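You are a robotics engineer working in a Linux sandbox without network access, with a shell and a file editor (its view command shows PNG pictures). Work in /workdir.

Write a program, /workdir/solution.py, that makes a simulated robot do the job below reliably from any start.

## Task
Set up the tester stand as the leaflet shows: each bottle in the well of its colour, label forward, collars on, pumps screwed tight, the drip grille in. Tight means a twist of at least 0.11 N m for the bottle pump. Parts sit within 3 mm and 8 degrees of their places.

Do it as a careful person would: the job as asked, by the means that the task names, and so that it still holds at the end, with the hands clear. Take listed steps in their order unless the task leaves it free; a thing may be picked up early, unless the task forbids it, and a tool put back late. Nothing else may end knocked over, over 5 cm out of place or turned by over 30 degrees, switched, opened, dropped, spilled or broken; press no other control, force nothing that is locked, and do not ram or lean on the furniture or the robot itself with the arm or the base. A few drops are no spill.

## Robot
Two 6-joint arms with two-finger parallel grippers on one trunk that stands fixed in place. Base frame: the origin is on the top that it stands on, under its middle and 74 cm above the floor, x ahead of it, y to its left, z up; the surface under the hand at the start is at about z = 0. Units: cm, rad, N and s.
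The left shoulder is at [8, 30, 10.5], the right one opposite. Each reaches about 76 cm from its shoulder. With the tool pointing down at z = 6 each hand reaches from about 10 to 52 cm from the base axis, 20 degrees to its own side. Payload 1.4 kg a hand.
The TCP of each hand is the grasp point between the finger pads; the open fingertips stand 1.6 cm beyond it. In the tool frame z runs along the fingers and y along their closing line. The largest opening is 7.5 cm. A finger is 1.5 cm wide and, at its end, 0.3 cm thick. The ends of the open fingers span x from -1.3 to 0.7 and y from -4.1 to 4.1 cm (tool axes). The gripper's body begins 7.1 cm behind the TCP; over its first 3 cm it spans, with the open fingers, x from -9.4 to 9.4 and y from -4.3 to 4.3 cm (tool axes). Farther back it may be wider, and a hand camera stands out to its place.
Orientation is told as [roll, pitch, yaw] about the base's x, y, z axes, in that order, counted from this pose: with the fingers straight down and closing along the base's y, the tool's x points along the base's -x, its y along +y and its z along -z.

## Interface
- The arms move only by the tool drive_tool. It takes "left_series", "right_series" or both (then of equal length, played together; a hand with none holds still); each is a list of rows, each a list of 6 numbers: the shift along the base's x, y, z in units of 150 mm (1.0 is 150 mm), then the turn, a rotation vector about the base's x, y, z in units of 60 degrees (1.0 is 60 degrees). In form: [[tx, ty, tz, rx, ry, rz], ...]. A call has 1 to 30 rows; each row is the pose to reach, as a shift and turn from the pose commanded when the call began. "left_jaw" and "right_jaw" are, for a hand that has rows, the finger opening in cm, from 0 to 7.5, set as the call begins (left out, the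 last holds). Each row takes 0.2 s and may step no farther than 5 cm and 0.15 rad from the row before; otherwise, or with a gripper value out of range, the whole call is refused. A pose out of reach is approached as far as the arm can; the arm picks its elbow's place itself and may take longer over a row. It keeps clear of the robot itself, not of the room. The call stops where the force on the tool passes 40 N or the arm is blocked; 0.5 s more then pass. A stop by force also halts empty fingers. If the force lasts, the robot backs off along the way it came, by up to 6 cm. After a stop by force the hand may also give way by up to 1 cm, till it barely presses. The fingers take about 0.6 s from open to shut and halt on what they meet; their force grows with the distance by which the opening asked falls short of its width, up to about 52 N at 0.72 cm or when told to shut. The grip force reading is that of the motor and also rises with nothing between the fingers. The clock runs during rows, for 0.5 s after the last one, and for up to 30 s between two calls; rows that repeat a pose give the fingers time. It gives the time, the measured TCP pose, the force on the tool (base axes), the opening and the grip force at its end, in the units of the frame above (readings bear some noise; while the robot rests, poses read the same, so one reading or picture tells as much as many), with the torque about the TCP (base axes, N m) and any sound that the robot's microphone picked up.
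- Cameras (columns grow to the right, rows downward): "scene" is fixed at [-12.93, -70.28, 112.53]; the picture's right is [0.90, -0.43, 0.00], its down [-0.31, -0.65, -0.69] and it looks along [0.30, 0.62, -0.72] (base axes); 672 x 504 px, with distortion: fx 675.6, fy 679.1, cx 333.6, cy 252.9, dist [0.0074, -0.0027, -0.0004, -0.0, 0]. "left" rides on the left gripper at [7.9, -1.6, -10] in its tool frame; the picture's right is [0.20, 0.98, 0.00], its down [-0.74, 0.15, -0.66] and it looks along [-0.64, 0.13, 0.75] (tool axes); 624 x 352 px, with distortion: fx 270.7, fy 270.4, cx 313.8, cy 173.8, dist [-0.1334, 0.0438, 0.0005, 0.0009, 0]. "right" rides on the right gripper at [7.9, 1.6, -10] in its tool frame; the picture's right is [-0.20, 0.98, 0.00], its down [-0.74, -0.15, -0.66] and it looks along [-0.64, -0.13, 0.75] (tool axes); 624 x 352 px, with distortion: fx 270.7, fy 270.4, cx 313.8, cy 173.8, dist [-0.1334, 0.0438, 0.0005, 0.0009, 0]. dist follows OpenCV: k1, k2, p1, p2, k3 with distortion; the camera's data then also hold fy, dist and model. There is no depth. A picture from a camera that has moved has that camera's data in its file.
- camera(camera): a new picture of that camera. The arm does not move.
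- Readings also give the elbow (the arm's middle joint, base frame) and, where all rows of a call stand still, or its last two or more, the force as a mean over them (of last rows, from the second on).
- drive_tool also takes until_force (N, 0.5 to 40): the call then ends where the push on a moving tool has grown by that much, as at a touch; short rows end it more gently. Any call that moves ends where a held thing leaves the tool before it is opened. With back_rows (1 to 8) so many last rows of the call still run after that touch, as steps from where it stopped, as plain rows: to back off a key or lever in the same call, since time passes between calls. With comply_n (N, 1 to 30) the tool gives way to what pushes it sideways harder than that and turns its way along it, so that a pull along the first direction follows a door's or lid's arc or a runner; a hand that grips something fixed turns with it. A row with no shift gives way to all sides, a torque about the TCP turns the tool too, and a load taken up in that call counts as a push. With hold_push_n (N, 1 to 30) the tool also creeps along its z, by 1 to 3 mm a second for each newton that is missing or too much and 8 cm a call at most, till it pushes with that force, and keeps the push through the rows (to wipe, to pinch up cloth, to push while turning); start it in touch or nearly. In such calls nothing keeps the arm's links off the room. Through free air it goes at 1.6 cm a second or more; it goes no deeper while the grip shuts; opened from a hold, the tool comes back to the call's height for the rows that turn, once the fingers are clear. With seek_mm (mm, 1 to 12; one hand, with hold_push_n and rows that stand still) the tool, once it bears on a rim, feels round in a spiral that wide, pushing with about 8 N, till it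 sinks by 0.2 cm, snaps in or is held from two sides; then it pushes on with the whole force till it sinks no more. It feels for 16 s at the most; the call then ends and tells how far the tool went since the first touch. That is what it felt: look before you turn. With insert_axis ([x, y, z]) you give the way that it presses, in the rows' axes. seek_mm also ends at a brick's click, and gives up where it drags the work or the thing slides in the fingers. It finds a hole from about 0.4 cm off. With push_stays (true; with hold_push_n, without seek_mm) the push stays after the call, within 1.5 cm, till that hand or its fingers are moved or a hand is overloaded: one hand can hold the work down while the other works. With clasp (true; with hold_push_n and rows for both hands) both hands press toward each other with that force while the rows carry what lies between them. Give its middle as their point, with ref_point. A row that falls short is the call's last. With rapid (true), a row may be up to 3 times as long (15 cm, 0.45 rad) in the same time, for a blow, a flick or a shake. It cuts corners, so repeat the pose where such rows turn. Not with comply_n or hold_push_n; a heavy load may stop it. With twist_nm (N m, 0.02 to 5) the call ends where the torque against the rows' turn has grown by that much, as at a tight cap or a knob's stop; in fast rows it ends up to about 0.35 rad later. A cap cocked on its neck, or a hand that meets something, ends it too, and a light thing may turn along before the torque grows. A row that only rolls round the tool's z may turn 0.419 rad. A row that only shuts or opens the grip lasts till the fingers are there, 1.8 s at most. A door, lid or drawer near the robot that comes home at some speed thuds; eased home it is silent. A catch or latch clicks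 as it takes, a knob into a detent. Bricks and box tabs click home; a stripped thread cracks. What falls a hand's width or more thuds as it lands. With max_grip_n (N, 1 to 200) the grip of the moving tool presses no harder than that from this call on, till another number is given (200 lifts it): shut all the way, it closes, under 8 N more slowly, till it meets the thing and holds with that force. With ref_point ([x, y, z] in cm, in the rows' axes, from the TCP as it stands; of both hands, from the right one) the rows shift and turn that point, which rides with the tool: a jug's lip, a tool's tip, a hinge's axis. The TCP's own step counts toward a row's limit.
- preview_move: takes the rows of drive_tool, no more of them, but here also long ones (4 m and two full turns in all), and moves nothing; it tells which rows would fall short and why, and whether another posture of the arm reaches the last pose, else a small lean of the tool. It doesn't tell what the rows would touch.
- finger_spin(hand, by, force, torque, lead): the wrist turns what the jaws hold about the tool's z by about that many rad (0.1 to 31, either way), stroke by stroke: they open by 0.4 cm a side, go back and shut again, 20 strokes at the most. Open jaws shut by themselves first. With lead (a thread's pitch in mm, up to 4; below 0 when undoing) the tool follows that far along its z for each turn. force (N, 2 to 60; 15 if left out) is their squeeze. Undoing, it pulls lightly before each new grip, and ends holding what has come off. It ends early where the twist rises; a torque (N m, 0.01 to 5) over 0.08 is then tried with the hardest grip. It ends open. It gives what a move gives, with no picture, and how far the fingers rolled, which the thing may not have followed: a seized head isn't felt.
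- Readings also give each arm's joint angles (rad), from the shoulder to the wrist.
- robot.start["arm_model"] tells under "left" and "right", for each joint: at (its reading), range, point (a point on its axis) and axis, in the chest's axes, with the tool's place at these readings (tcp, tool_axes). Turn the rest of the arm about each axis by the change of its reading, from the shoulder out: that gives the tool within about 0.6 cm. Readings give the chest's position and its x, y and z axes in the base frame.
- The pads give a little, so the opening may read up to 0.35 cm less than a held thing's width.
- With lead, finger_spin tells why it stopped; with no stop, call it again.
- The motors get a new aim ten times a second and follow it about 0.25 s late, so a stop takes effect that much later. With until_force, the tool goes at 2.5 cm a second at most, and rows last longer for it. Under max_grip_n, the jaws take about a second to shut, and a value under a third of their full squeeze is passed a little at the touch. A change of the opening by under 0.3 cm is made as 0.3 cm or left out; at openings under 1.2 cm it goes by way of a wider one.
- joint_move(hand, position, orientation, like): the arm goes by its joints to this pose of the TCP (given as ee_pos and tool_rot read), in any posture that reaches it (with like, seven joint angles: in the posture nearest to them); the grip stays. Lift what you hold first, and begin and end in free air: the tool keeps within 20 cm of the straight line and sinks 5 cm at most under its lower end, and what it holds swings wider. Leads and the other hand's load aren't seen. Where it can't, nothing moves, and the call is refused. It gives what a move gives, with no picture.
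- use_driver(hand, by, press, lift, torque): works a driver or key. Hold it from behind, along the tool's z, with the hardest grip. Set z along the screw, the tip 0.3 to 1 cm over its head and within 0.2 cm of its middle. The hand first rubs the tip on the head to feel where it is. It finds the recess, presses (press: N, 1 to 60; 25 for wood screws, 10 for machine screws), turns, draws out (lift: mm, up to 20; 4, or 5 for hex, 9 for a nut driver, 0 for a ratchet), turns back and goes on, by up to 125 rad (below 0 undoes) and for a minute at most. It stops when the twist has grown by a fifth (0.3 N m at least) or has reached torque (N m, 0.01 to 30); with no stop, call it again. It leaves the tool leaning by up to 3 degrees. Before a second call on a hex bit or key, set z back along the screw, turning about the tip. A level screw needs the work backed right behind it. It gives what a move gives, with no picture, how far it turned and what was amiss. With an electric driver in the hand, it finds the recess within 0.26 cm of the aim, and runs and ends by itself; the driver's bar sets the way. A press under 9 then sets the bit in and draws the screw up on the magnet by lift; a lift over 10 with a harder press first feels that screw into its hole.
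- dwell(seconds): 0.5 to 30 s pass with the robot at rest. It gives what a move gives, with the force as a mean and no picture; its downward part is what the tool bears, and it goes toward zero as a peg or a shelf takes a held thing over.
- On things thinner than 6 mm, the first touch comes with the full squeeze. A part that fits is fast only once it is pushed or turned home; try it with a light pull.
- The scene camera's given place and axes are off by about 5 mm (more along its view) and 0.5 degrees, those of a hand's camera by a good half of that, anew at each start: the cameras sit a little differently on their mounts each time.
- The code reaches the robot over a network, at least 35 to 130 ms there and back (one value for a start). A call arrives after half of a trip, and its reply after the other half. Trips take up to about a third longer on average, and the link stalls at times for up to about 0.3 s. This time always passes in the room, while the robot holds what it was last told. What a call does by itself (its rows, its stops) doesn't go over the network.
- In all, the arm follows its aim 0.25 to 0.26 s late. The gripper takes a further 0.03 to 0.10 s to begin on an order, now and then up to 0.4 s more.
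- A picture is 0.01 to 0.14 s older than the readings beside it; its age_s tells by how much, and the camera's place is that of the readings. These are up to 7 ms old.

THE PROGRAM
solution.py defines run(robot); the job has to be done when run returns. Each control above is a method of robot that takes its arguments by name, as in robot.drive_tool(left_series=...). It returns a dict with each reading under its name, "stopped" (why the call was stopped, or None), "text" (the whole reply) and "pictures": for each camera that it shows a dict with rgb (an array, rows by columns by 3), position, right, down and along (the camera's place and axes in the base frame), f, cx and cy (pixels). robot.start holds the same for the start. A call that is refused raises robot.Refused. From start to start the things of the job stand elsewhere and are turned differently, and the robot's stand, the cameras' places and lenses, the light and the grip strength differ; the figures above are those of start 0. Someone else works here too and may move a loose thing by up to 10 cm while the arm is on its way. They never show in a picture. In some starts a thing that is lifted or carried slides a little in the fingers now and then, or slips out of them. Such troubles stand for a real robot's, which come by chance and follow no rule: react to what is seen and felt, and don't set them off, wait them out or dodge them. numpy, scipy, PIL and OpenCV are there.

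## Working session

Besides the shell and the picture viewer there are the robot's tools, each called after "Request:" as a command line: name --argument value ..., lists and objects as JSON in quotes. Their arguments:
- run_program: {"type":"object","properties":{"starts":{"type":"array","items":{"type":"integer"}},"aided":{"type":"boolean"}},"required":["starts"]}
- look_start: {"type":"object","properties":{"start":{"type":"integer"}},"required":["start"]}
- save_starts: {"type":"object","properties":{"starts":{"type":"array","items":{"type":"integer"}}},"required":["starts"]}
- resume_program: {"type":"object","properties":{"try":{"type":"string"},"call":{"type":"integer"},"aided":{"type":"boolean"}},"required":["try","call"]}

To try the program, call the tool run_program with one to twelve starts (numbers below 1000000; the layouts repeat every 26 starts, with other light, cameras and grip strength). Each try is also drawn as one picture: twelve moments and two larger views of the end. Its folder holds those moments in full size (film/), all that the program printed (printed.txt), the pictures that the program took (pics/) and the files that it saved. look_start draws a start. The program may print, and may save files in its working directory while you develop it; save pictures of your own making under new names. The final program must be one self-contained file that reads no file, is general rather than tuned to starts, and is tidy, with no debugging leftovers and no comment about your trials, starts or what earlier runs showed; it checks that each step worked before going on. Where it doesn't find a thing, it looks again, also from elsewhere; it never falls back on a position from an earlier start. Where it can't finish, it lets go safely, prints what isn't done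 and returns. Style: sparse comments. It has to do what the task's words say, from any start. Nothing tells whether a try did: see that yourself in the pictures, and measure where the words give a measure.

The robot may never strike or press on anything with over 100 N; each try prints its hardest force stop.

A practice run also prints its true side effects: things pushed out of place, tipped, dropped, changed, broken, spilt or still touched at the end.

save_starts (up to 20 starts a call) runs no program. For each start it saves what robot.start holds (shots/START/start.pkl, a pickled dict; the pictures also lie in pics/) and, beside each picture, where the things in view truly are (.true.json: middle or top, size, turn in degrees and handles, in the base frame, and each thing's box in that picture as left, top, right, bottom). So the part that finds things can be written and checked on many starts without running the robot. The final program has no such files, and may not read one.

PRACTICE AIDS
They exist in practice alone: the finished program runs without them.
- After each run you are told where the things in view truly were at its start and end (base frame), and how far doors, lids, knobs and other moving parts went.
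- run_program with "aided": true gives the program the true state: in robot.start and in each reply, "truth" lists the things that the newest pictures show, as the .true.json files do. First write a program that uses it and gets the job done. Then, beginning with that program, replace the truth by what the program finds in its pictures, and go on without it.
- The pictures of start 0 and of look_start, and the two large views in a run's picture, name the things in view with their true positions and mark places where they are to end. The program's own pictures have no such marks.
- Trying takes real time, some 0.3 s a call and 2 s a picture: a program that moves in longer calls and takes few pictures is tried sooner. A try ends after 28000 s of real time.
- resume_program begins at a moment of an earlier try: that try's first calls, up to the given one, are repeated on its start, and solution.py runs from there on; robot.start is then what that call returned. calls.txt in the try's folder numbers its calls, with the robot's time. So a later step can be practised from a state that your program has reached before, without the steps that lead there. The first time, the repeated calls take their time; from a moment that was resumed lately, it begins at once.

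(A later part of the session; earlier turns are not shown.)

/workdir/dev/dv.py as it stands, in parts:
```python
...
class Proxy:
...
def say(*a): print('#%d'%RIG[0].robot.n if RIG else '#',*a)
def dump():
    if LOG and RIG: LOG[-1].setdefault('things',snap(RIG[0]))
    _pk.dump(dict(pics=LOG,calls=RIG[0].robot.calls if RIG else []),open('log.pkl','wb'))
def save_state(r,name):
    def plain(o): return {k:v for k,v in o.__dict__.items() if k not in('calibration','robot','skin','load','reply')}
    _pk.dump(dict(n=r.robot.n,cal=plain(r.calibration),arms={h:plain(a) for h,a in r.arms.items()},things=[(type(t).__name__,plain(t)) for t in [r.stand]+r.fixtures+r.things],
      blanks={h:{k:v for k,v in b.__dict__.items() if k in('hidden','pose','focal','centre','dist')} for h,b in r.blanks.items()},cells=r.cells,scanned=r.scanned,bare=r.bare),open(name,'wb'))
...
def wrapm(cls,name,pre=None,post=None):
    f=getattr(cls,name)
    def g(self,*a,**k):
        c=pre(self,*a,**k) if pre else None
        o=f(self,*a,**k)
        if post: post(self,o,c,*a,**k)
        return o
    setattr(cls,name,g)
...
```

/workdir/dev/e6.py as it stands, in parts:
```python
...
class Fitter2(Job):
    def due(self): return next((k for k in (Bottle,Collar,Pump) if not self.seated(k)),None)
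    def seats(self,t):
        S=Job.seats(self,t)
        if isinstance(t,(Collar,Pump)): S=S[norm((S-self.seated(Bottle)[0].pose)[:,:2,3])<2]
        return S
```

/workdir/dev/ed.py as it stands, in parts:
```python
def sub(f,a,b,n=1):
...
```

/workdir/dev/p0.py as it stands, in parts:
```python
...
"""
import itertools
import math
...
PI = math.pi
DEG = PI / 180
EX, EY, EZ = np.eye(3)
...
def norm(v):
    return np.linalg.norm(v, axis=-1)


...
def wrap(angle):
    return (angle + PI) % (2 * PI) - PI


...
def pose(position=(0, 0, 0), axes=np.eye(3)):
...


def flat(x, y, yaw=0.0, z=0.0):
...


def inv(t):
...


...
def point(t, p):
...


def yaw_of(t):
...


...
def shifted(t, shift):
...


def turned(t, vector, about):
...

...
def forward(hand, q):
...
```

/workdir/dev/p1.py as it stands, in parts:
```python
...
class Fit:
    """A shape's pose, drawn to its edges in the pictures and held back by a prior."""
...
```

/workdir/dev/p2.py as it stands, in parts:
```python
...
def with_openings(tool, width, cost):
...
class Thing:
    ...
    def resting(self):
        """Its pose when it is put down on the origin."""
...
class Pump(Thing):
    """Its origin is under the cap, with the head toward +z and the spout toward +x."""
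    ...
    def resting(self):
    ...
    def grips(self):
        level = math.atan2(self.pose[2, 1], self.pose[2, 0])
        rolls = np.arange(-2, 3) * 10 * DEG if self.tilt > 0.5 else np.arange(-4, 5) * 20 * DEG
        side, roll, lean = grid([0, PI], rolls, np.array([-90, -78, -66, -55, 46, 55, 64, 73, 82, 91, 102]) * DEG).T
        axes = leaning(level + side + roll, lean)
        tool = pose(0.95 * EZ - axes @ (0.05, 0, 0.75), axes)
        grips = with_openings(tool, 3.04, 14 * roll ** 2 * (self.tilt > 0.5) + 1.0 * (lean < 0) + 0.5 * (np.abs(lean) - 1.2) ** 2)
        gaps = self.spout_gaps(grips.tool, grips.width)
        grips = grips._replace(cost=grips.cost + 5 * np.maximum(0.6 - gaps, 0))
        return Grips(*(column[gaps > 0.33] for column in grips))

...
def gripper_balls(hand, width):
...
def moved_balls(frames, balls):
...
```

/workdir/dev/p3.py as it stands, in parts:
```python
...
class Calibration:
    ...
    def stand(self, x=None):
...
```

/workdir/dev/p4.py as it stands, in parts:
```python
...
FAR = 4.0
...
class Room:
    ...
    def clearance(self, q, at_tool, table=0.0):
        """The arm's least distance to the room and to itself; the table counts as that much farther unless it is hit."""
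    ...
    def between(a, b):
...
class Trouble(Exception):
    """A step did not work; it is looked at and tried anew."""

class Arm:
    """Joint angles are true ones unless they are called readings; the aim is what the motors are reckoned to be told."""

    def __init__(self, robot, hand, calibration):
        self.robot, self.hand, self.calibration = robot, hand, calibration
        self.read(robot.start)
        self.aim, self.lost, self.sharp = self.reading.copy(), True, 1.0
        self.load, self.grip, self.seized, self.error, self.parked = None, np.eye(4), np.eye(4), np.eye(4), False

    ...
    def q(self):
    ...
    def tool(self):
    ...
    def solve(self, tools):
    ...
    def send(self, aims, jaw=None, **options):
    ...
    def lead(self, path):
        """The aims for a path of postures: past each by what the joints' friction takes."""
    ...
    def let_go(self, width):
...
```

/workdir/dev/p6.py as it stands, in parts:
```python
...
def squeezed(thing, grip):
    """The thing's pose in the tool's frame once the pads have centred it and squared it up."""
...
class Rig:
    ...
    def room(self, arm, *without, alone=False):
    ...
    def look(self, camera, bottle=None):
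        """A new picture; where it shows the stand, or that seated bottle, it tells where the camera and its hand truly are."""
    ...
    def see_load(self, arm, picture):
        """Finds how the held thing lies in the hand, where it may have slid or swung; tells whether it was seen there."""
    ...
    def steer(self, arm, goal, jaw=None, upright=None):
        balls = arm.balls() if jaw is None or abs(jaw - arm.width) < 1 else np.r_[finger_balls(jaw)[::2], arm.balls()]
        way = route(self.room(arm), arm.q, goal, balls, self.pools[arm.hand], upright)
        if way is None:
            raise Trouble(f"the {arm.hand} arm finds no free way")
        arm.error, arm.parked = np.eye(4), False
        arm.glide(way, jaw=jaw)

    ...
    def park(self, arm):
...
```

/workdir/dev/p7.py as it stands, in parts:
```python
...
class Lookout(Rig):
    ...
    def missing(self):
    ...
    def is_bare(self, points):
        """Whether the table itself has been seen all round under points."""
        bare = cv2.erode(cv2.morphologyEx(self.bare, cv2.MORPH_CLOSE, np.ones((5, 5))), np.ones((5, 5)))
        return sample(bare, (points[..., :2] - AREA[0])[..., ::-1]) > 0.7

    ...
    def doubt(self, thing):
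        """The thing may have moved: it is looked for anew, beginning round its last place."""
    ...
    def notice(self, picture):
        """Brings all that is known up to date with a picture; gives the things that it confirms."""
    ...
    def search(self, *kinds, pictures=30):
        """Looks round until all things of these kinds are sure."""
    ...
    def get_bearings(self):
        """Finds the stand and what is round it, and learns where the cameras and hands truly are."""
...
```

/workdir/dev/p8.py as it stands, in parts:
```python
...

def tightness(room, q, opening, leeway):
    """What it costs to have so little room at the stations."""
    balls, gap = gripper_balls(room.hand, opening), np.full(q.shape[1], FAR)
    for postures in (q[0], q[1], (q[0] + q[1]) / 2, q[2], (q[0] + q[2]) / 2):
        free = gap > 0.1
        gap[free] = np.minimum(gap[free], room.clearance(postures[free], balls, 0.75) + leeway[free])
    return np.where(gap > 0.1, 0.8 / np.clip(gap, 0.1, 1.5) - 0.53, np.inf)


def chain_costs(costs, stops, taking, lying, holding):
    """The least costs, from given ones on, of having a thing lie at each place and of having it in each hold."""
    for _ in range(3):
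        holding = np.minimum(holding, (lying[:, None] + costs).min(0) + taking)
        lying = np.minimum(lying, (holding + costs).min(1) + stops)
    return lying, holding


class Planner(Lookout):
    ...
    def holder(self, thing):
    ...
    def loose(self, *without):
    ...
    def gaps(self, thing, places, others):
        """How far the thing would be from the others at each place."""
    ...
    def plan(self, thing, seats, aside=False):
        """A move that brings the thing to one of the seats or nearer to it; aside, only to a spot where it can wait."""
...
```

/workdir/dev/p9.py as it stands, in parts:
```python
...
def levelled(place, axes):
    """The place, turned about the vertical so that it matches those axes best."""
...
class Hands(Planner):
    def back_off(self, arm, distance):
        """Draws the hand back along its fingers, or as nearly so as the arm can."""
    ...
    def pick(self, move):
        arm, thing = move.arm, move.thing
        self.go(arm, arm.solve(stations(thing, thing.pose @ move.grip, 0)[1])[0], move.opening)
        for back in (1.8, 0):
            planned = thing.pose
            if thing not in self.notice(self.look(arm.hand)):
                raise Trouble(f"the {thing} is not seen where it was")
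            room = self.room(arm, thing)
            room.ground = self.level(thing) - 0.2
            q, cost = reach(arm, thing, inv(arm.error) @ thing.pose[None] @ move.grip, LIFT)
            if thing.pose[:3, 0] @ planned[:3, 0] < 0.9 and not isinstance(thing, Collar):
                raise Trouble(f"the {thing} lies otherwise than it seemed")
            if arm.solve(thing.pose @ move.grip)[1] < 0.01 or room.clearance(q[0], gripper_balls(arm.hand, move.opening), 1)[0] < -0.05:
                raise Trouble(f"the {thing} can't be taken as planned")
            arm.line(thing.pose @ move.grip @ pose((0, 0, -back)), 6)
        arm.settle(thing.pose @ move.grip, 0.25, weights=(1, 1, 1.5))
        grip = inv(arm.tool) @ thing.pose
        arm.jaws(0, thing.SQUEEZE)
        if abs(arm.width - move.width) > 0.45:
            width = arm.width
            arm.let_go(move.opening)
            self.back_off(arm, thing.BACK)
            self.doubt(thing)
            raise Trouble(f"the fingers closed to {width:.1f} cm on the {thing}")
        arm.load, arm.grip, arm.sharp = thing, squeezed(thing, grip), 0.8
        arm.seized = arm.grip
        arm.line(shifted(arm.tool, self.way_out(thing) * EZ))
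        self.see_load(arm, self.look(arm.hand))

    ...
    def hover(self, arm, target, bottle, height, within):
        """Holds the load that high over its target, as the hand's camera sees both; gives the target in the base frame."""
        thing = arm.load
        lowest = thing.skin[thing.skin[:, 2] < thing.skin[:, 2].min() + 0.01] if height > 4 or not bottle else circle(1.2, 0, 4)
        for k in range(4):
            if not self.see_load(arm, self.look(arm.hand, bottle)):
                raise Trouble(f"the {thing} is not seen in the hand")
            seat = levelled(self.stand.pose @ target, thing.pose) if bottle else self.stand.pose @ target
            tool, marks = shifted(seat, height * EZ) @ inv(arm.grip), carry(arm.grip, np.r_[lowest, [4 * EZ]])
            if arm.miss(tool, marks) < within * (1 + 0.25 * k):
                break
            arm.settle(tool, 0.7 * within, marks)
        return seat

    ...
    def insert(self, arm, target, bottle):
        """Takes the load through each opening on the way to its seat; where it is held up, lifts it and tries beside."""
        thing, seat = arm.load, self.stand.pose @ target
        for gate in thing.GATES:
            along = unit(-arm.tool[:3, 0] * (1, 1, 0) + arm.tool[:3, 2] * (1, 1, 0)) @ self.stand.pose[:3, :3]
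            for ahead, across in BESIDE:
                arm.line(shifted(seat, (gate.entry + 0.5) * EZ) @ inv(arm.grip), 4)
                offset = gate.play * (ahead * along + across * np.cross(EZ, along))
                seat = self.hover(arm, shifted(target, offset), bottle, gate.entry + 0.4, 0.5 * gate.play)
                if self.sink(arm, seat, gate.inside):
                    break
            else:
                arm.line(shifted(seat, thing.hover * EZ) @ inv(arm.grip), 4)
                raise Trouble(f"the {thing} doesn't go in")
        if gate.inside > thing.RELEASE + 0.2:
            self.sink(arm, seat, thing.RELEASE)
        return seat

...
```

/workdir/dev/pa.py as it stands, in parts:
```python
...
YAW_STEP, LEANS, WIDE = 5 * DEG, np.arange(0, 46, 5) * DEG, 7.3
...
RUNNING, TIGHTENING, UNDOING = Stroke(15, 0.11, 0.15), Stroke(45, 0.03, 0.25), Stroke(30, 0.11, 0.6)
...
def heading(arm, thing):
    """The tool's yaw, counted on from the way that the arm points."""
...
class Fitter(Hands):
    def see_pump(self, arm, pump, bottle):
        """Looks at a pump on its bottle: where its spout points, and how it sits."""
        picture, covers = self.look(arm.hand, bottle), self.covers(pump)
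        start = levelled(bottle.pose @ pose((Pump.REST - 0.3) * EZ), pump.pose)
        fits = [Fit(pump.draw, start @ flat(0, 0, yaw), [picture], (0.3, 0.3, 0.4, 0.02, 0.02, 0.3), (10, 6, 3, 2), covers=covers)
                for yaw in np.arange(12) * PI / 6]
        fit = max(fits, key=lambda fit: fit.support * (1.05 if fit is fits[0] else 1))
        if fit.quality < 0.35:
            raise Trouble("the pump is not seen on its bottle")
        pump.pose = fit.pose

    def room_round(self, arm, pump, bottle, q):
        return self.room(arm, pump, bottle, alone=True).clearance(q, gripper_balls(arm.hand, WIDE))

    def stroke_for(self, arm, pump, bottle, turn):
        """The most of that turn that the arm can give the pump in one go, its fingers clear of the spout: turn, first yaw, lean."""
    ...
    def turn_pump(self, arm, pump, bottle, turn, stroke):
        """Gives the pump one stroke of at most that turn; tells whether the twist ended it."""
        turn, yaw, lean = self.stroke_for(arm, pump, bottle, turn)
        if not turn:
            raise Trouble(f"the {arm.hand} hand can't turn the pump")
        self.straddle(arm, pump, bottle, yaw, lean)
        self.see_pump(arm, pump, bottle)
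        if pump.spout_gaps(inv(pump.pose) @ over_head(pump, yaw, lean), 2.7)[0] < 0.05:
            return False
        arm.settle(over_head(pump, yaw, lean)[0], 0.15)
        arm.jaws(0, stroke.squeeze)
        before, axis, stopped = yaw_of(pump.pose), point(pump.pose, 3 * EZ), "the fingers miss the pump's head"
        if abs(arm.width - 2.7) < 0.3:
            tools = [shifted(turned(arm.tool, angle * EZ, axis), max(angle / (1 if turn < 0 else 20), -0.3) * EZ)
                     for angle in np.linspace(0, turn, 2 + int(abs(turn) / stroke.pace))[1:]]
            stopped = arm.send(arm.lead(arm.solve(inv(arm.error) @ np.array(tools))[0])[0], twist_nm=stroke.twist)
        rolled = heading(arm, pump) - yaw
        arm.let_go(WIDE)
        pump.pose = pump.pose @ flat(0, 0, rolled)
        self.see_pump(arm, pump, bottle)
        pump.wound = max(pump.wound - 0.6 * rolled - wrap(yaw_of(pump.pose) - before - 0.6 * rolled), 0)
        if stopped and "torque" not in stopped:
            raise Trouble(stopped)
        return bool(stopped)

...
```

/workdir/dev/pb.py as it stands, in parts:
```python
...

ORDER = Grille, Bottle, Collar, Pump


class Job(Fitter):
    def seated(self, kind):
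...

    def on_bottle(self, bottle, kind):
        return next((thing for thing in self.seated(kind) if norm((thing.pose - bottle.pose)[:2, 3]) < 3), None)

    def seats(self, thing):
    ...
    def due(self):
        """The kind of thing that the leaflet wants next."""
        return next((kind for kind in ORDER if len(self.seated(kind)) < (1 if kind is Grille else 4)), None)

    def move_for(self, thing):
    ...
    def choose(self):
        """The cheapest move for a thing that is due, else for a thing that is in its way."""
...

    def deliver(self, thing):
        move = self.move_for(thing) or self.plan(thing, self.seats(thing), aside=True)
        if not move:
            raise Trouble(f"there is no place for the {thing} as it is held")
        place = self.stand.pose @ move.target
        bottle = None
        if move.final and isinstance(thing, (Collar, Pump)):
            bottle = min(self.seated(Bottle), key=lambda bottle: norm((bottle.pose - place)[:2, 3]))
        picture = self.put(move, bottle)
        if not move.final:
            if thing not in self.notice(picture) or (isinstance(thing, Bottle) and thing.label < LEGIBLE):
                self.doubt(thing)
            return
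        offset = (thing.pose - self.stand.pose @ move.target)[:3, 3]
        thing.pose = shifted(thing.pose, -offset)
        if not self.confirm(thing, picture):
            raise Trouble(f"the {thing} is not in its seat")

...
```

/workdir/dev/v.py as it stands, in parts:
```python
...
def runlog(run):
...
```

```bash
cd /workdir/dev; cat dv.py e5.py e6.py v.py ed.py tr.py lib.py
```

```text
import pickle as _pk, time as _time, traceback as _tb
np.set_printoptions(precision=3,suppress=True,linewidth=170)
LOG=[]; RIG=[]
def rel(T,G):
    d=step_between(G,T); return '(%.2f %.2f %.2f|%.1f %.1f %.1f)'%(*d[:3],*(d[3:]/DEG))
def snap(r): return [(type(t).__name__,t.colour,t.pose.copy(),t.sure,t.seated,float(t.merit)) for t in [r.stand]+r.fixtures+r.things if t]
class Proxy:
    def __init__(s,robot): s._r=robot; s.start=robot.start; s.Refused=robot.Refused; s.n=0; s.t=0; s.calls=[]; s.truth=None
    def __getattr__(s,k):
        f=getattr(s._r,k)
        def g(**kw):
            if LOG and 'things' not in LOG[-1] and RIG: LOG[-1]['things']=snap(RIG[0])
            o=f(**kw); s.n+=1; s.t=o.get('time',s.t); s.truth=o.get('truth',getattr(s,'truth',None))
            s.calls.append((s.n,k,{a:b for a,b in kw.items() if 'series' not in a},{a:b for a,b in o.items() if a not in('pictures','truth','arm_model')},{h:a.aim.copy() for h,a in RIG[0].arms.items()} if RIG else None))
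            return o
        return g
_look=Rig.look
def _lk(self,camera,*a):
    if not RIG: RIG.append(self)
    n=len(self.calibration.sightings); p=_look(self,camera,*a)
    LOG.append(dict(n=self.robot.n,cam=camera,pose=p.pose.copy(),tool=p.tool,q=p.q,width=p.width,hidden=np.packbits(p.hidden>.5),stand=len(self.calibration.sightings)>n,x=self.calibration.x.copy(),truth=self.robot.truth,grip={h:a.grip.copy() for h,a in self.arms.items() if a.load}))
    return p
Rig.look=_lk
def say(*a): print('#%d'%RIG[0].robot.n if RIG else '#',*a)
def dump():
    if LOG and RIG: LOG[-1].setdefault('things',snap(RIG[0]))
    _pk.dump(dict(pics=LOG,calls=RIG[0].robot.calls if RIG else []),open('log.pkl','wb'))
def save_state(r,name):
    def plain(o): return {k:v for k,v in o.__dict__.items() if k not in('calibration','robot','skin','load','reply')}
    _pk.dump(dict(n=r.robot.n,cal=plain(r.calibration),arms={h:plain(a) for h,a in r.arms.items()},things=[(type(t).__name__,plain(t)) for t in [r.stand]+r.fixtures+r.things],
      blanks={h:{k:v for k,v in b.__dict__.items() if k in('hidden','pose','focal','centre','dist')} for h,b in r.blanks.items()},cells=r.cells,scanned=r.scanned,bare=r.bare),open(name,'wb'))
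def load_state(r,path):
    d=_pk.load(open(path,'rb')); r.calibration.__dict__.update(d['cal']); r.robot.n=d['n']; r.cells,r.scanned=d['cells'],d['scanned']; RIG.append(r); r.bare=d.get("bare",0.)
    for h,a in r.arms.items(): a.__dict__.update(d['arms'][h])
    for h,b in d['blanks'].items(): r.blanks[h]=Picture.__new__(Picture); r.blanks[h].__dict__.update(b)
    L=[]
    for k,v in d['things']: t=globals()[k](v['pose']); t.__dict__.update(v); L.append(t)
    r.stand,r.fixtures,r.things=L[0],L[1:4],L[4:]
def extra(a): return [l for l in a.reply['text'].split('\n') if not l.startswith(('left','right','time','chest'))]
def wrapm(cls,name,pre=None,post=None):
    f=getattr(cls,name)
    def g(self,*a,**k):
        c=pre(self,*a,**k) if pre else None
        o=f(self,*a,**k)
        if post: post(self,o,c,*a,**k)
        return o
    setattr(cls,name,g)
def desc(m): return '%s %s cost %.1f lean %.0f open %.1f %s'%(m.thing,m.arm.hand,m.cost,math.asin(-m.grip[2,0])/DEG,m.opening,'FINAL' if m.final else 'spot %s'%m.target[:2,3].round())
wrapm(Hands,'pick',lambda s,m:say('PICK',desc(m),m.thing.pose[:3,3].round(),'t %.0f'%s.robot.t),lambda s,o,c,m:say('  held w %.2f q %.2f'%(m.arm.width,m.arm.sharp),rel(inv(m.arm.grip),m.grip)))
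wrapm(Hands,'put',lambda s,m,b:say('PUT',desc(m),'t %.0f'%s.robot.t))
wrapm(Rig,'see_load',lambda s,a,p:a.grip,lambda s,o,g,a,p:(not o or norm(step_between(g,a.grip)*(1,1,1,9,9,9))>.45) and say('  load',o,'q %.2f'%a.sharp,rel(a.grip,g)))
wrapm(Hands,'hover',None,lambda s,o,c,a,t,b,h,w:say('  hover',rel(a.tool@a.grip,shifted(o,h*EZ)),'S' if LOG[-1]['stand'] else '','err',rel(a.tool,forward(a.hand,a.q))))
wrapm(Hands,'sink',None,lambda s,o,c,a,seat,h:say('  sink %.1f'%h,o,rel(a.tool@a.grip,seat),a.reply[a.hand+'_contact_force']))
wrapm(Job,'confirm',None,lambda s,o,c,t,p:say('  CONFIRM',t,o,'q %.2f'%s.last[0].quality,s.last[1].mean(0).round(2),'dz %.2f'%abs(s.last[1][:,2]).max()))
wrapm(Lookout,'doubt',lambda s,t:say('  doubt',t,t.pose[:3,3].round()))
def steps(r,n,until=lambda:False):
    bad=0
    for _ in range(n):
        if until() or not r.due() or bad>5: break
        try: r.step()
        except Trouble as e: say('TROUBLE',e); r.recover(); bad+=1
def tp(r,p):
    T=[t for t in (r.robot.truth or []) if 'pump' in t['name']]
    if not T: return ''
    t=min(T,key=lambda t:norm(np.array(t['centre'])-p.centre)); return 'TRUE %s yaw %s tilt %s'%(t['centre'],t['yaw'],t['tilt'])
wrapm(Fitter,'turn_pump',None,lambda s,o,c,a,p,b,t,k:say('  turn',a.hand[0],'%.0f'%(t/DEG),k.twist,o,'wound %.0f'%(p.wound/DEG),rel(p.pose,b.pose),tp(s,p)))
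def run(robot):
    r=Job(Proxy(robot))
    try:
        r.get_bearings(); r.search(*ORDER); say('survey',r.robot.t,[(k.__name__,c) for k,c in r.missing()]); save_state(r,'s0.pkl')
        steps(r,30,lambda:len(r.seated(Pump))>1)
    except Exception: print(_tb.format_exc()[-900:])
    dump()
def run(robot):
    r=Fitter2(Proxy(robot))
    try:
        r.get_bearings(); r.search(*ORDER); say('survey',r.robot.t)
        steps(r,12)
        p=r.seated(Pump)[0]; B=r.seated(Bottle)[0]; say('t',r.robot.t,rel(p.pose,B.pose),tp(r,p))
        r.screw(p,B); say('t',r.robot.t)
    except Exception: print(_tb.format_exc()[-900:])
    dump()
class Fitter2(Job):
    def due(self): return next((k for k in (Bottle,Collar,Pump) if not self.seated(k)),None)
    def seats(self,t):
        S=Job.seats(self,t)
        if isinstance(t,(Collar,Pump)): S=S[norm((S-self.seated(Bottle)[0].pose)[:,:2,3])<2]
        return S
from lib import *
import sys
def runlog(run):
    d=glob.glob('/workdir/runs/%s'%run)[0]; L=pickle.load(open(d+'/log.pkl','rb')); cams=[c[0] for c in L['calls'] if c[1]=='camera']
    for l in L['pics']: l['k']=cams.index(l['n']); l['total']=len(cams)
    return d,L
def getpic(d,l):
    F=sorted((f for f in glob.glob(d+'/pics/*_*.png')),key=lambda f:int(f.split('/')[-1].split('_')[0])); f=F[len(F)-l['total']+l['k']:]
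    p=Picture(loadpic(f[0][:-4]),l['cam']); p.pose=l['pose']; p.tool=l['tool']; p.q=l['q']; p.width=l['width']; p.hidden=np.unpackbits(l['hidden']).reshape(p.hidden.shape).astype(np.float32); return p
def things(l):
    L=[]
    for k,c,T,sure,seated,m in l['things']:
        t=globals()[k](T,c); t.sure,t.seated,t.merit=sure,seated,m; L.append(t)
    return L
def show(d,l,k=1.0):
    p=getpic(d,l); im=(255*np.clip(p.rgb*.62,0,1)**.8).astype(np.uint8); im[p.hidden>.5,2]=np.minimum(im[p.hidden>.5,2],230)+25; im=cv2.resize(im,None,fx=k,fy=k,interpolation=cv2.INTER_CUBIC)
    for t in things(l):
        if hasattr(t,'draw') and (p.project(t.centre)>-300).all():
            try: overlay(p,t.draw,t.pose,im,k,(-.5+.5/k,)*2,(255,0,0) if t.sure else (0,255,255))
            except Exception as e: pass
    if p.camera!='scene': im=im[::-1,::-1].copy()
    cv2.putText(im,'%d %s'%(l['n'],'S' if l['stand'] else ''),(3,14),0,.5,(255,255,0)); return im
if __name__=='__main__':
    d,L=runlog(sys.argv[1]); k=float(sys.argv[2]); N=[int(x) for x in sys.argv[3:]]
    save(tile([show(d,min(L['pics'],key=lambda l:abs(l['n']-n)),k) for n in N],max(1,int(2.6/k))))
def sub(f,a,b,n=1):
    s=open(f).read(); assert a in s,(f,a); open(f,'w').write(s.replace(a,b) if n==0 else s.replace(a,b,n))
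def between(f,a,b,new):
    s=open(f).read(); i=s.index(a); j=s.index(b,i) if b else len(s); open(f,'w').write(s[:i]+new+s[j:])
from lib import *
def truth(start):
    D={}
    for f in sorted(glob.glob('/workdir/shots/%d/pics/*.true.json'%(start%26))):
        for t in json.load(open(f))['things']: D[(t['name'],tuple(t['centre']))]=t
    return list(D.values())
KN={'Bottle':'tester bottle','Collar':'collar','Pump':'pump','Grille':'grille','Stand':'stand','Leaflet':'leaflet','Rack':'rack'}
def compare(things,start):
    T=truth(start)
    for k,c,P,sure in things:
        C=[t for t in T if KN.get(k,'zz') in t['name']]
        if not C: continue
        t=min(C,key=lambda t:norm(np.array(t['centre'][:2])-P[:2,3]))
        if k=='Pump': ctr=point(P,(.73,0,-1.45)); print(k,sure,(ctr-t['centre']).round(1),'tilt %.0f/%d'%(angle_between(P[:3,2],EZ)/DEG,t['tilt']))
        else: print(k,c,sure,(P[:2,3]-t['centre'][:2]).round(2),'z %.2f'%(P[2,3]-t['foot_top_z'][0]),'yaw %.1f'%(wrap(yaw_of(P)-t['yaw']*DEG)/DEG) if k!='Collar' else '')
if __name__=='__main__':
    import sys
    d=pickle.load(open(glob.glob('/workdir/runs/%s/s0.pkl'%sys.argv[1])[0],'rb'))
    compare([(k,v['colour'],v['pose'],v['sure']) for k,v in d['things']],int(sys.argv[2]))
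from u import *
import glob,time
for _f in sorted(glob.glob('/workdir/dev/p[0-9a-c].py')): exec(compile(open(_f).read(),_f,'exec'))
def rd(o,h): return pose(o[h+'_ee_pos'],Rotation.from_euler('xyz',o[h+'_tool_rot']).as_matrix()@TOOL_DOWN)
def overlay(pic,draw,T,im=None,k=1,box=(0,0),col=(255,0,0)):
    e=Edges(pic,inv(pic.pose)@T); draw(e)
    for _,P,_,_ in e.parts:
        for p in e.pixels(P): cv2.circle(im,(int(round((p[0]-box[0])*k)),int(round((p[1]-box[1])*k))),1 if k>2.5 else 0,col,-1)
    return im
def crop(pic,P,r,k,items=(),gain=1.3,flip=True):
    c=pic.project([P])[0].round().astype(int); box=(c[0]-r,c[1]-r,c[0]+r,c[1]+r); im=zoom(pic.raw,box,k,0,gain)
    for d,T in items: overlay(pic,d,T,im,k,box)
    return im[::-1,::-1].copy() if flip and pic.raw.shape[0]==352 else im
def tile(L,n): return vcat([hcat(L[i:i+n]) for i in range(0,len(L),n)])
def unpack(d):
    p=Picture.__new__(Picture); p.__dict__.update(d); p.masks={}; return p
def shapefit(make,p0,insts,spread,steps=None,iters=4):
    """insts: list of [T, pics]"""
    K=list(p0); x=np.array([p0[k] for k in K],float)
    for it in range(iters):
        H=np.eye(len(K))/.3**2; g=np.zeros(len(K)); Q=[]
        for I in insts:
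            draw=make(dict(zip(K,x))); f=Fit(draw,I[0],I[1],spread,(4,3,2,2) if it else (8,5,3,2)); I[0]=f.pose; Q.append(f.quality)
            Hn=np.zeros((len(K)+6,)*2); gn=np.zeros(len(K)+6)
            for pic in I[1]:
                def pts(xx,T):
                    e=Edges(pic,inv(pic.pose)@T); make(dict(zip(K,xx)))(e); return e
                e=pts(x,I[0]); F=e.search(3)
                if not F: continue
                P,N,U,w=F; uv=e.pixels(P); r=np.sum((uv-U)*N,1); J=[]
                for k in range(len(K)):
                    e2=pts(x+.02*np.eye(len(K))[k],I[0]); P2=np.concatenate([a[1] for a in e2.parts]); N2=np.concatenate([a[2] for a in e2.parts]); u2=e2.pixels(P2)
                    j=(norm(P[:,None]-P2)+(N@N2.T<.9)*9).argmin(1); J.append(np.clip(np.sum((u2[j]-uv)*unit(N+N2[j]),1)/.02,-30,30)*(norm(P-P2[j])<.3))
                for k in range(6): J.append(np.sum((pic.project(carry(displaced(I[0],1e-3*np.eye(6)[k]),P))-uv)*N,1)/1e-3)
                J=np.array(J).T; W=w/(1+(r/.8)**2); Hn+=J.T@(J*W[:,None]); gn+=J.T@(W*r)
            n=len(K); Hn[n:,n:]+=np.diag(np.array(spread,float)**-2); A=Hn[:n,n:]@np.linalg.inv(Hn[n:,n:]); H+=Hn[:n,:n]-A@Hn[n:,:n]; g+=gn[:n]-A@gn[n:]
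        x=x-np.linalg.solve(H,g)
    print({k:round(float(v),3) for k,v in zip(K,x)},'sd',np.sqrt(np.diag(np.linalg.inv(H))),'q',np.round(Q,2))
    return dict(zip(K,x))
def near_pics(P,c,n,h):
    L=[p for p in P if p.camera==h and p.shows(p.project(c+grid([-2,2],[-2,2],[0]))).all()]
    return sorted(L,key=lambda p:norm(p.pose[:3,3]-c))[:n]
```

```bash
cd /workdir/dev; tail -c 1500 ../runs/015_start2/printed.txt; cat > c2.py <<'E'
from v import *
d,L=runlog(sys.argv[1]); a,b=int(sys.argv[2]),int(sys.argv[3]); h=sys.argv[4]
for c in L['calls']:
    if a<=c[0]<=b and c[1]!='camera':
        o=c[3]; print(c[0],c[2],o.get('time'),o.get(h+'_ee_pos'),np.round(np.array(o.get(h+'_tool_rot'))/DEG).tolist(),o.get(h+'_contact_force'),o.get(h+'_ft_torque'),o.get(h+'_gripper_width'),o.get(h+'_grip_force'),o['stopped'] or '',[l for l in o['text'].split('\n') if not l.startswith(('left','right','time','chest'))][:2])
E
```

```text
 5.4 FINAL t 231
#112   load True q 0.78 (0.02 0.04 0.01|35.5 9.3 3.5)
#112 TROUBLE the pump has slid in the fingers
#112 PUT pump right cost 4.6 lean 70 open 5.4 spot [ 26. -26.] t 236
#118   sink -0.8 False (0.08 0.47 -0.01|-0.2 0.4 0.8) [0.4, 2.9, 14.5]
#121 PICK pump right cost 6.3 lean 82 open 5.4 FINAL [  9. -53.   2.] t 251
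#129   load True q 0.66 (-0.09 0.09 0.08|-2.9 1.1 -3.2)
#129   held w 3.00 q 0.66 (0.09 0.01 0.18|-3.5 2.9 1.1)
#129 PUT pump right cost 0.4 lean 79 open 5.4 FINAL t 262
#133   hover (-0.05 0.04 0.04|-0.1 0.4 -0.0)  err (0.00 -0.00 -0.00|-0.0 0.0 -0.0)
#136   sink 4.8 True (0.04 -0.01 4.68|0.3 -0.5 0.2) [-0.2, -0.9, 0.6]
#142   hover (-0.03 -0.03 0.03|-0.1 0.4 -0.0)  err (-0.06 0.03 -0.16|-0.0 -0.0 0.0)
#144   sink -0.2 True (-0.05 -0.13 0.14|-0.5 0.4 0.4) [-2.6, 0.1, 3.7]
#147   CONFIRM pump True q 0.92 [-0.08 -0.06  0.11] dz 0.25
#147 t 282.8 (0.00 0.00 10.50|-0.0 -0.0 -166.6) TRUE [36.2, -30.4, 9.9] yaw -160.0 tilt 0
Traceback (most recent call last):
  File "solution.py", line 2396, in run
    r.screw(p,B); say('t',r.robot.t)
    ~~~~~~~^^^^^
  File "solution.py", line 2203, in screw
    self.turn_pump(arm, pump, bottle, behind, UNDOING)
    ~~~~~~~~~~~~~~^^^^^^^^^^^^^^^^^^^^^^^^^^^^^^^^^^^^
  File "solution.py", line 2365, in g
    o=f(self,*a,**k)
  File "solution.py", line 2192, in turn_pump
    raise Trouble(stopped)
<run_path>.Trouble: stopped in row 14 (right hand): the held thing left the tool; the commanded pose is now the measured one
```

```bash
cd /workdir/dev; python c2.py 015_start2 146 170 right; python v.py 015_start2 1 151 153 158 160
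```

```text
146 {} 282.8 [32.55, -33.15, 12.28] [23.0, -77.0, 3.0] [0.6, 0.5, -0.9] [-0.02, -0.02, -0.04] 5.35 0.1  []
148 {'right_jaw': 7.3} 287.7 [36.69, -31.06, 17.62] [-0.0, -11.0, -57.0] [-2.2, -0.5, -1.5] [0.04, -0.04, 0.01] 7.26 0.0  []
150 {} 289.5 [36.77, -30.85, 15.52] [-0.0, -4.0, -56.0] [-0.8, 0.9, 0.1] [-0.02, 0.02, 0.01] 7.26 0.0  []
152 {} 290.9 [36.77, -30.99, 15.66] [-1.0, -5.0, -56.0] [-1.6, 1.2, -1.5] [0.03, -0.06, -0.02] 7.26 0.0  []
153 {'max_grip_n': 30, 'right_jaw': 0.0} 293.2 [36.78, -31.14, 15.68] [-1.0, -5.0, -56.0] [-1.3, 0.8, 0.1] [0.06, -0.04, -0.01] 2.67 28.1  []
154 {'twist_nm': 0.6} 298.9 [37.06, -30.53, 15.8] [1.0, -6.0, 25.0] [0.7, 0.3, -0.6] [-0.01, 0.0, -0.01] 0.0 38.5 stopped in row 14 (right hand): the held thing left the tool; the commanded pose is now the measured one ['stopped in row 14 (right hand): the held thing left the tool; the commanded pose is now the measured one']
155 {'max_grip_n': 200, 'right_jaw': 7.3} 300.1 [37.12, -30.57, 15.78] [1.0, -6.0, 25.0] [0.2, -0.2, 0.1] [-0.04, -0.01, 0.02] 7.26 0.1  []
```

View /tmp/a.png

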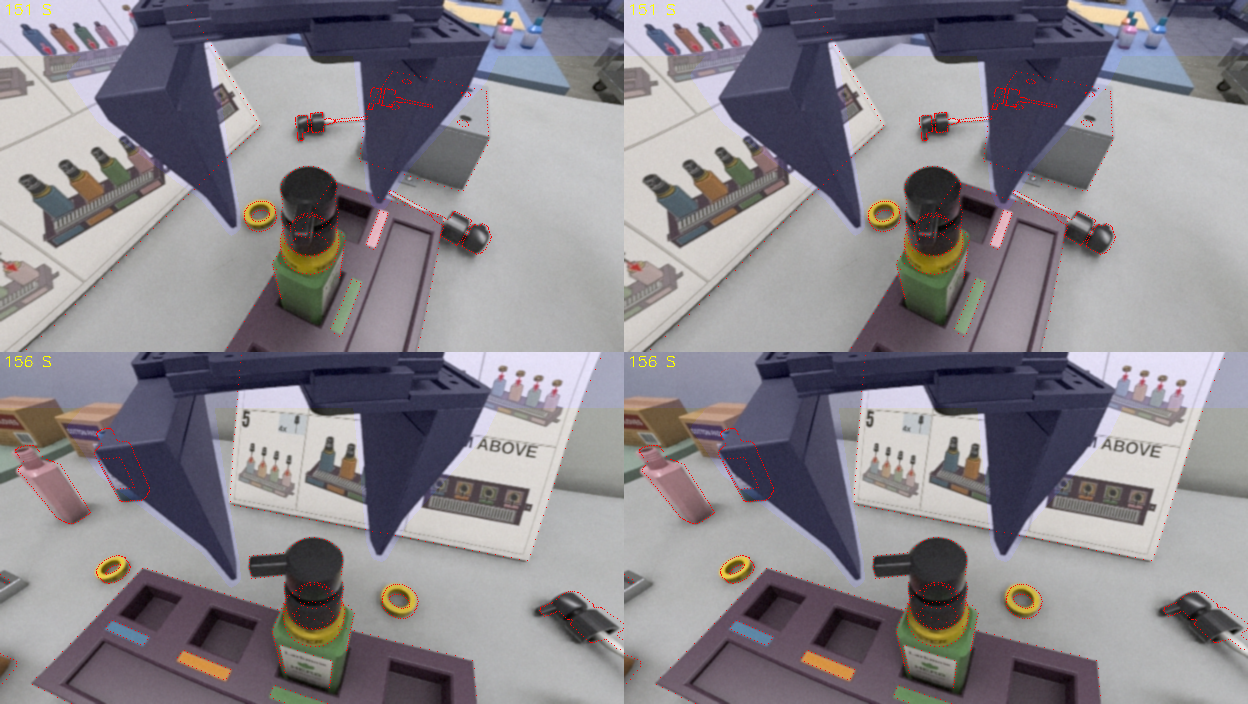

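```bash
cd /workdir/dev; cat > /tmp/e.py <<'E'
import sys; sys.path.insert(0,'/workdir/dev')
from ed import *
sub('p2.py',"np.array([-90, -78, -66, -55, 46, 55, 64, 73, 82, 91, 102])","np.array([-102, -90, -78, -64, 46, 55, 64, 73, 82, 91, 102])")
sub('p2.py',"        grips = with_openings(tool, 3.04, 14 * roll ** 2 * (self.tilt > 0.5) + 1.0 * (lean < 0) + 0.5 * (np.abs(lean) - 1.2) ** 2)\n",
"        end_on = (lean < 0) * np.maximum(1.5, 12 * (lean + 1.65))\n        grips = with_openings(tool, 3.04, 14 * roll ** 2 * (self.tilt > 0.5) + end_on + 0.5 * (np.abs(lean) - 1.2) ** 2)\n")
between('p8.py','def tightness','def chain_costs','''def tightness(room, q, opening, leeway):
    """What it costs to have so little room at the stations, and something between the camera and the fingers."""
    balls, gap = gripper_balls(room.hand, opening), np.full(q.shape[1], FAR)
    for postures in (q[0], q[1], (q[0] + q[1]) / 2, q[2], (q[0] + q[2]) / 2):
        free = gap > 0.1
        gap[free] = np.minimum(gap[free], room.clearance(postures[free], balls, 0.75) + leeway[free])
    sight = np.linspace(balls[-1] * (1, 1, 1, 0.5), (0, 0, 4.5, 0), 8)[1:-2]
    blind = room.gaps(moved_balls(forward(room.hand, q[1]), sight)) < 0
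    return np.where(gap > 0.1, 0.8 / np.clip(gap, 0.1, 1.5) - 0.53 + 3 * blind, np.inf)


''')
sub('p7.py',"np.ones((5, 5))), np.ones((5, 5)))","np.ones((5, 5))), np.ones((7, 7)))")
sub('p4.py','''class Arm:''','''class HemmedIn(Trouble):
    def __init__(self, arm):
        super().__init__(f"the {arm.hand} arm finds no free way")
        self.arm = arm


class Arm:''')
sub('p6.py','raise Trouble(f"the {arm.hand} arm finds no free way")','raise HemmedIn(arm)')
sub('p9.py','''            if not self.see_load(arm, self.look(arm.hand, bottle)):
                raise Trouble(f"the {thing} is not seen in the hand")
''','''            self.see_load(arm, self.look(arm.hand, bottle))
''')
sub('p9.py','''                raise Trouble(f"the {thing} doesn't go in")''','''                arm.setbacks += 2
                raise Trouble(f"the {thing} doesn't go in")''')
sub('p9.py','''        arm.load, arm.grip, arm.sharp = thing, squeezed(thing, grip), 0.8
''','''        arm.load, arm.grip, arm.sharp, arm.setbacks = thing, squeezed(thing, grip), 0.8, 0
''')
sub('p4.py',"self.aim, self.lost, self.sharp = self.reading.copy(), True, 1.0","self.aim, self.lost, self.sharp, self.setbacks = self.reading.copy(), True, 1.0, 0")
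between('pa.py','    def see_pump','    def room_round','''    def see_pump(self, arm, pump, bottle, rolled=0.0):
        """Looks at a pump on its bottle, after the fingers have rolled that far, and counts how far it has been wound."""
        picture, covers, before = self.look(arm.hand, bottle), self.covers(pump), yaw_of(pump.pose)
        start = levelled(bottle.pose @ pose((Pump.REST - 0.3) * EZ), pump.pose @ flat(0, 0, rolled))
        fits = [Fit(pump.draw, start @ flat(0, 0, yaw), [picture], (0.3, 0.3, 0.4, 0.02, 0.02, 0.3), (10, 6, 3, 2), covers=covers)
                for yaw in np.arange(12) * PI / 6]
        fit = max(fits, key=lambda fit: fit.support * (1.05 if fit is fits[0] else 1))
        if fit.quality < 0.35:
            pump.pose, pump.wound = start, pump.wound - rolled
            raise Trouble("the pump is not seen on its bottle")
        pump.pose = fit.pose
        pump.wound -= 0.6 * rolled + wrap(yaw_of(pump.pose) - before - 0.6 * rolled)

''')
between('pa.py','        before, axis, stopped','','''        axis, stopped = point(pump.pose, 3 * EZ), None
        if abs(arm.width - 2.7) < 0.3:
            tools = [shifted(turned(arm.tool, angle * EZ, axis), max(angle / (1 if turn < 0 else 20), -0.3) * EZ)
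                     for angle in np.linspace(0, turn, 2 + int(abs(turn) / stroke.pace))[1:]]
            stopped = arm.send(arm.lead(arm.solve(inv(arm.error) @ np.array(tools))[0])[0], twist_nm=stroke.twist)
        rolled, held = heading(arm, pump) - yaw, abs(arm.width - 2.7) < 0.3
        arm.let_go(WIDE)
        self.see_pump(arm, pump, bottle, rolled)
        return held and "torque" in (stopped or "")

    def unwind(self, arm, pump, bottle):
        """Turns the pump back out of its thread, and on till its spout will end up forward."""
        for k in range(10):
            behind = (yaw_of(self.stand.pose) - PI / 2 + Pump.THREAD - yaw_of(pump.pose) + 4 * DEG) % (2 * PI) - 4 * DEG
            if pump.wound < 0.2 and (behind < 4 * DEG or (k and behind > 345 * DEG)):
                break
            self.turn_pump(arm, pump, bottle, behind if pump.wound < behind else PI, UNDOING)
        pump.wound = max(pump.wound, 0.0)

    def screw(self, pump, bottle):
        """Runs the pump down its thread and tightens it; one that binds early is undone and begun anew."""
        arm = max(self.arms.values(), key=lambda arm: np.dot(self.stroke_for(arm, pump, bottle, -PI), (-1, 0, -1))
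                  - 0.4 * arm.parked + self.random.uniform(0, pump.failures))
        if pump.wound < 0.7 * Pump.THREAD:
            self.unwind(arm, pump, bottle)
        stops = 0
        for _ in range(24):
            down = pump.wound > 0.7 * Pump.THREAD
            firm = stops > 0 and down
            stopped = self.turn_pump(arm, pump, bottle, -0.5 if firm else -PI, TIGHTENING if firm else RUNNING)
            stops = stops + 1 if stopped else 0
            pump.tight = firm and stops > (1 if abs(pump.wound - Pump.THREAD) < 0.3 else 2)
            if pump.tight or stops > 2 or pump.wound > Pump.THREAD + 3 * PI:
                break
        self.back_off(arm, 3)
        if pump.wound > Pump.THREAD + 3 * PI and not pump.tight:
            pump.seated, pump.wound = False, 0.0
        if not pump.tight:
            raise Trouble("the pump doesn't run down its thread")
''')
sub('pb.py','''    def on_bottle(self, bottle, kind):
        return next((thing for thing in self.seated(kind) if norm((thing.pose - bottle.pose)[:2, 3]) < 3), None)
''','''    def bottle_under(self, place):
        return min(self.seated(Bottle), key=lambda bottle: norm((bottle.pose - place)[:2, 3]))
''')
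between('pb.py','    def deliver','        picture = self.put','''    def deliver(self, thing):
        move = self.move_for(thing) if self.holder(thing).setbacks < 3 else None
        move = move or self.plan(thing, self.seats(thing), aside=True)
        if not move:
            raise Trouble(f"there is no place for the {thing} as it is held")
        bottle = self.bottle_under(self.stand.pose @ move.target) if move.final and isinstance(thing, (Collar, Pump)) else None
''')
between('pb.py','    def step','','''    def undone(self):
        """What is still to do, in words."""
        counts = [(kind.__name__.lower(), COUNTS[kind] - len(self.seated(kind))) for kind in ORDER]
        slack_pumps = sum(not pump.tight for pump in self.seated(Pump))
        return [f"{count} {name}(s) not in place" for name, count in counts if count] + [f"{slack_pumps} pump(s) not tight"] * bool(slack_pumps)

    def step(self):
        """Puts down the thing that is held, or screws down a pump, or takes the next thing."""
        self.subject = next((arm.load for arm in self.arms.values() if arm.load), None)
        if self.subject:
            return self.deliver(self.subject)
        self.subject = next((pump for pump in self.seated(Pump) if not pump.tight), None)
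        if self.subject:
            return self.screw(self.subject, self.bottle_under(self.subject.pose))
        if any(kind in (Bottle, self.due()) for kind, _ in self.missing()):
            self.park_both()
            self.notice(self.look("scene"))
            self.search(Bottle, self.due(), pictures=6)
        move = self.choose()
        if not move:
            self.look_again()
            raise Trouble(f"no {self.due().__name__.lower()} can be taken")
        self.subject = move.thing
        self.pick(move)

    def park_both(self):
        for arm in sorted(self.arms.values(), key=lambda arm: arm.parked):
            self.park(arm)

    def look_again(self):
        """Looks for what is missing; where nothing is, takes a fresh look at the things that are due."""
        if not self.missing():
            for thing in self.loose():
                if isinstance(thing, self.due()):
                    self.doubt(thing)
        self.search(*ORDER, pictures=8)

    def recover(self, trouble):
        """Takes note of what went wrong, and of what has left the fingers."""
        if self.subject:
            self.subject.failures += 1
        for arm in self.arms.values():
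            arm.setbacks += 1
            if arm.load and arm.width < 1.2:
                thing, arm.load = arm.load, None
                thing.pose = flat(*arm.tool[:2, 3]) @ thing.resting()
                self.doubt(thing)
        if isinstance(trouble, HemmedIn):
            self.back_off(trouble.arm, 2)

    def work(self):
        fewest, patience = math.inf, PATIENCE
        while self.undone() and patience:
            try:
                self.step()
            except Trouble as trouble:
                print(trouble)
                with contextlib.suppress(Trouble):
                    self.recover(trouble)
            left = 17 - sum(thing.seated for thing in self.things) - sum(pump.tight for pump in self.seated(Pump))
            fewest, patience = min(left, fewest), PATIENCE if left < fewest else patience - 1
''')
sub('pb.py','ORDER = Grille, Bottle, Collar, Pump\n','ORDER = Grille, Bottle, Collar, Pump\nCOUNTS = {Grille: 1, Bottle: 4, Collar: 4, Pump: 4}\nPATIENCE = 24\n')
sub('pb.py','(1 if kind is Grille else 4)','COUNTS[kind]')
sub('p0.py','import itertools','import contextlib\nimport itertools')
between('dv.py','def steps','def tp','''wrapm(Job,'recover',lambda s,e:say('TROUBLE',str(e)[:110]))
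def steps(r,n,until=lambda:False):
    bad=0
    for _ in range(n):
        if until() or not r.undone() or bad>5: break
        try: r.step()
        except Trouble as e: r.recover(e); bad+=1
''')
E
python /tmp/e.py; cat > e7.py <<'E'
def run(robot):
    r=Job(Proxy(robot))
    try:
        r.get_bearings(); r.search(*ORDER); say('survey',r.robot.t,[(k.__name__,c) for k,c in r.missing()]); save_state(r,'s0.pkl')
        r.work(); r.park_both(); say('END',r.robot.t,r.undone())
    except Exception: print(_tb.format_exc()[-900:])
    dump()
E
./mk.sh dv.py e6.py
```

```text
(no output)
```

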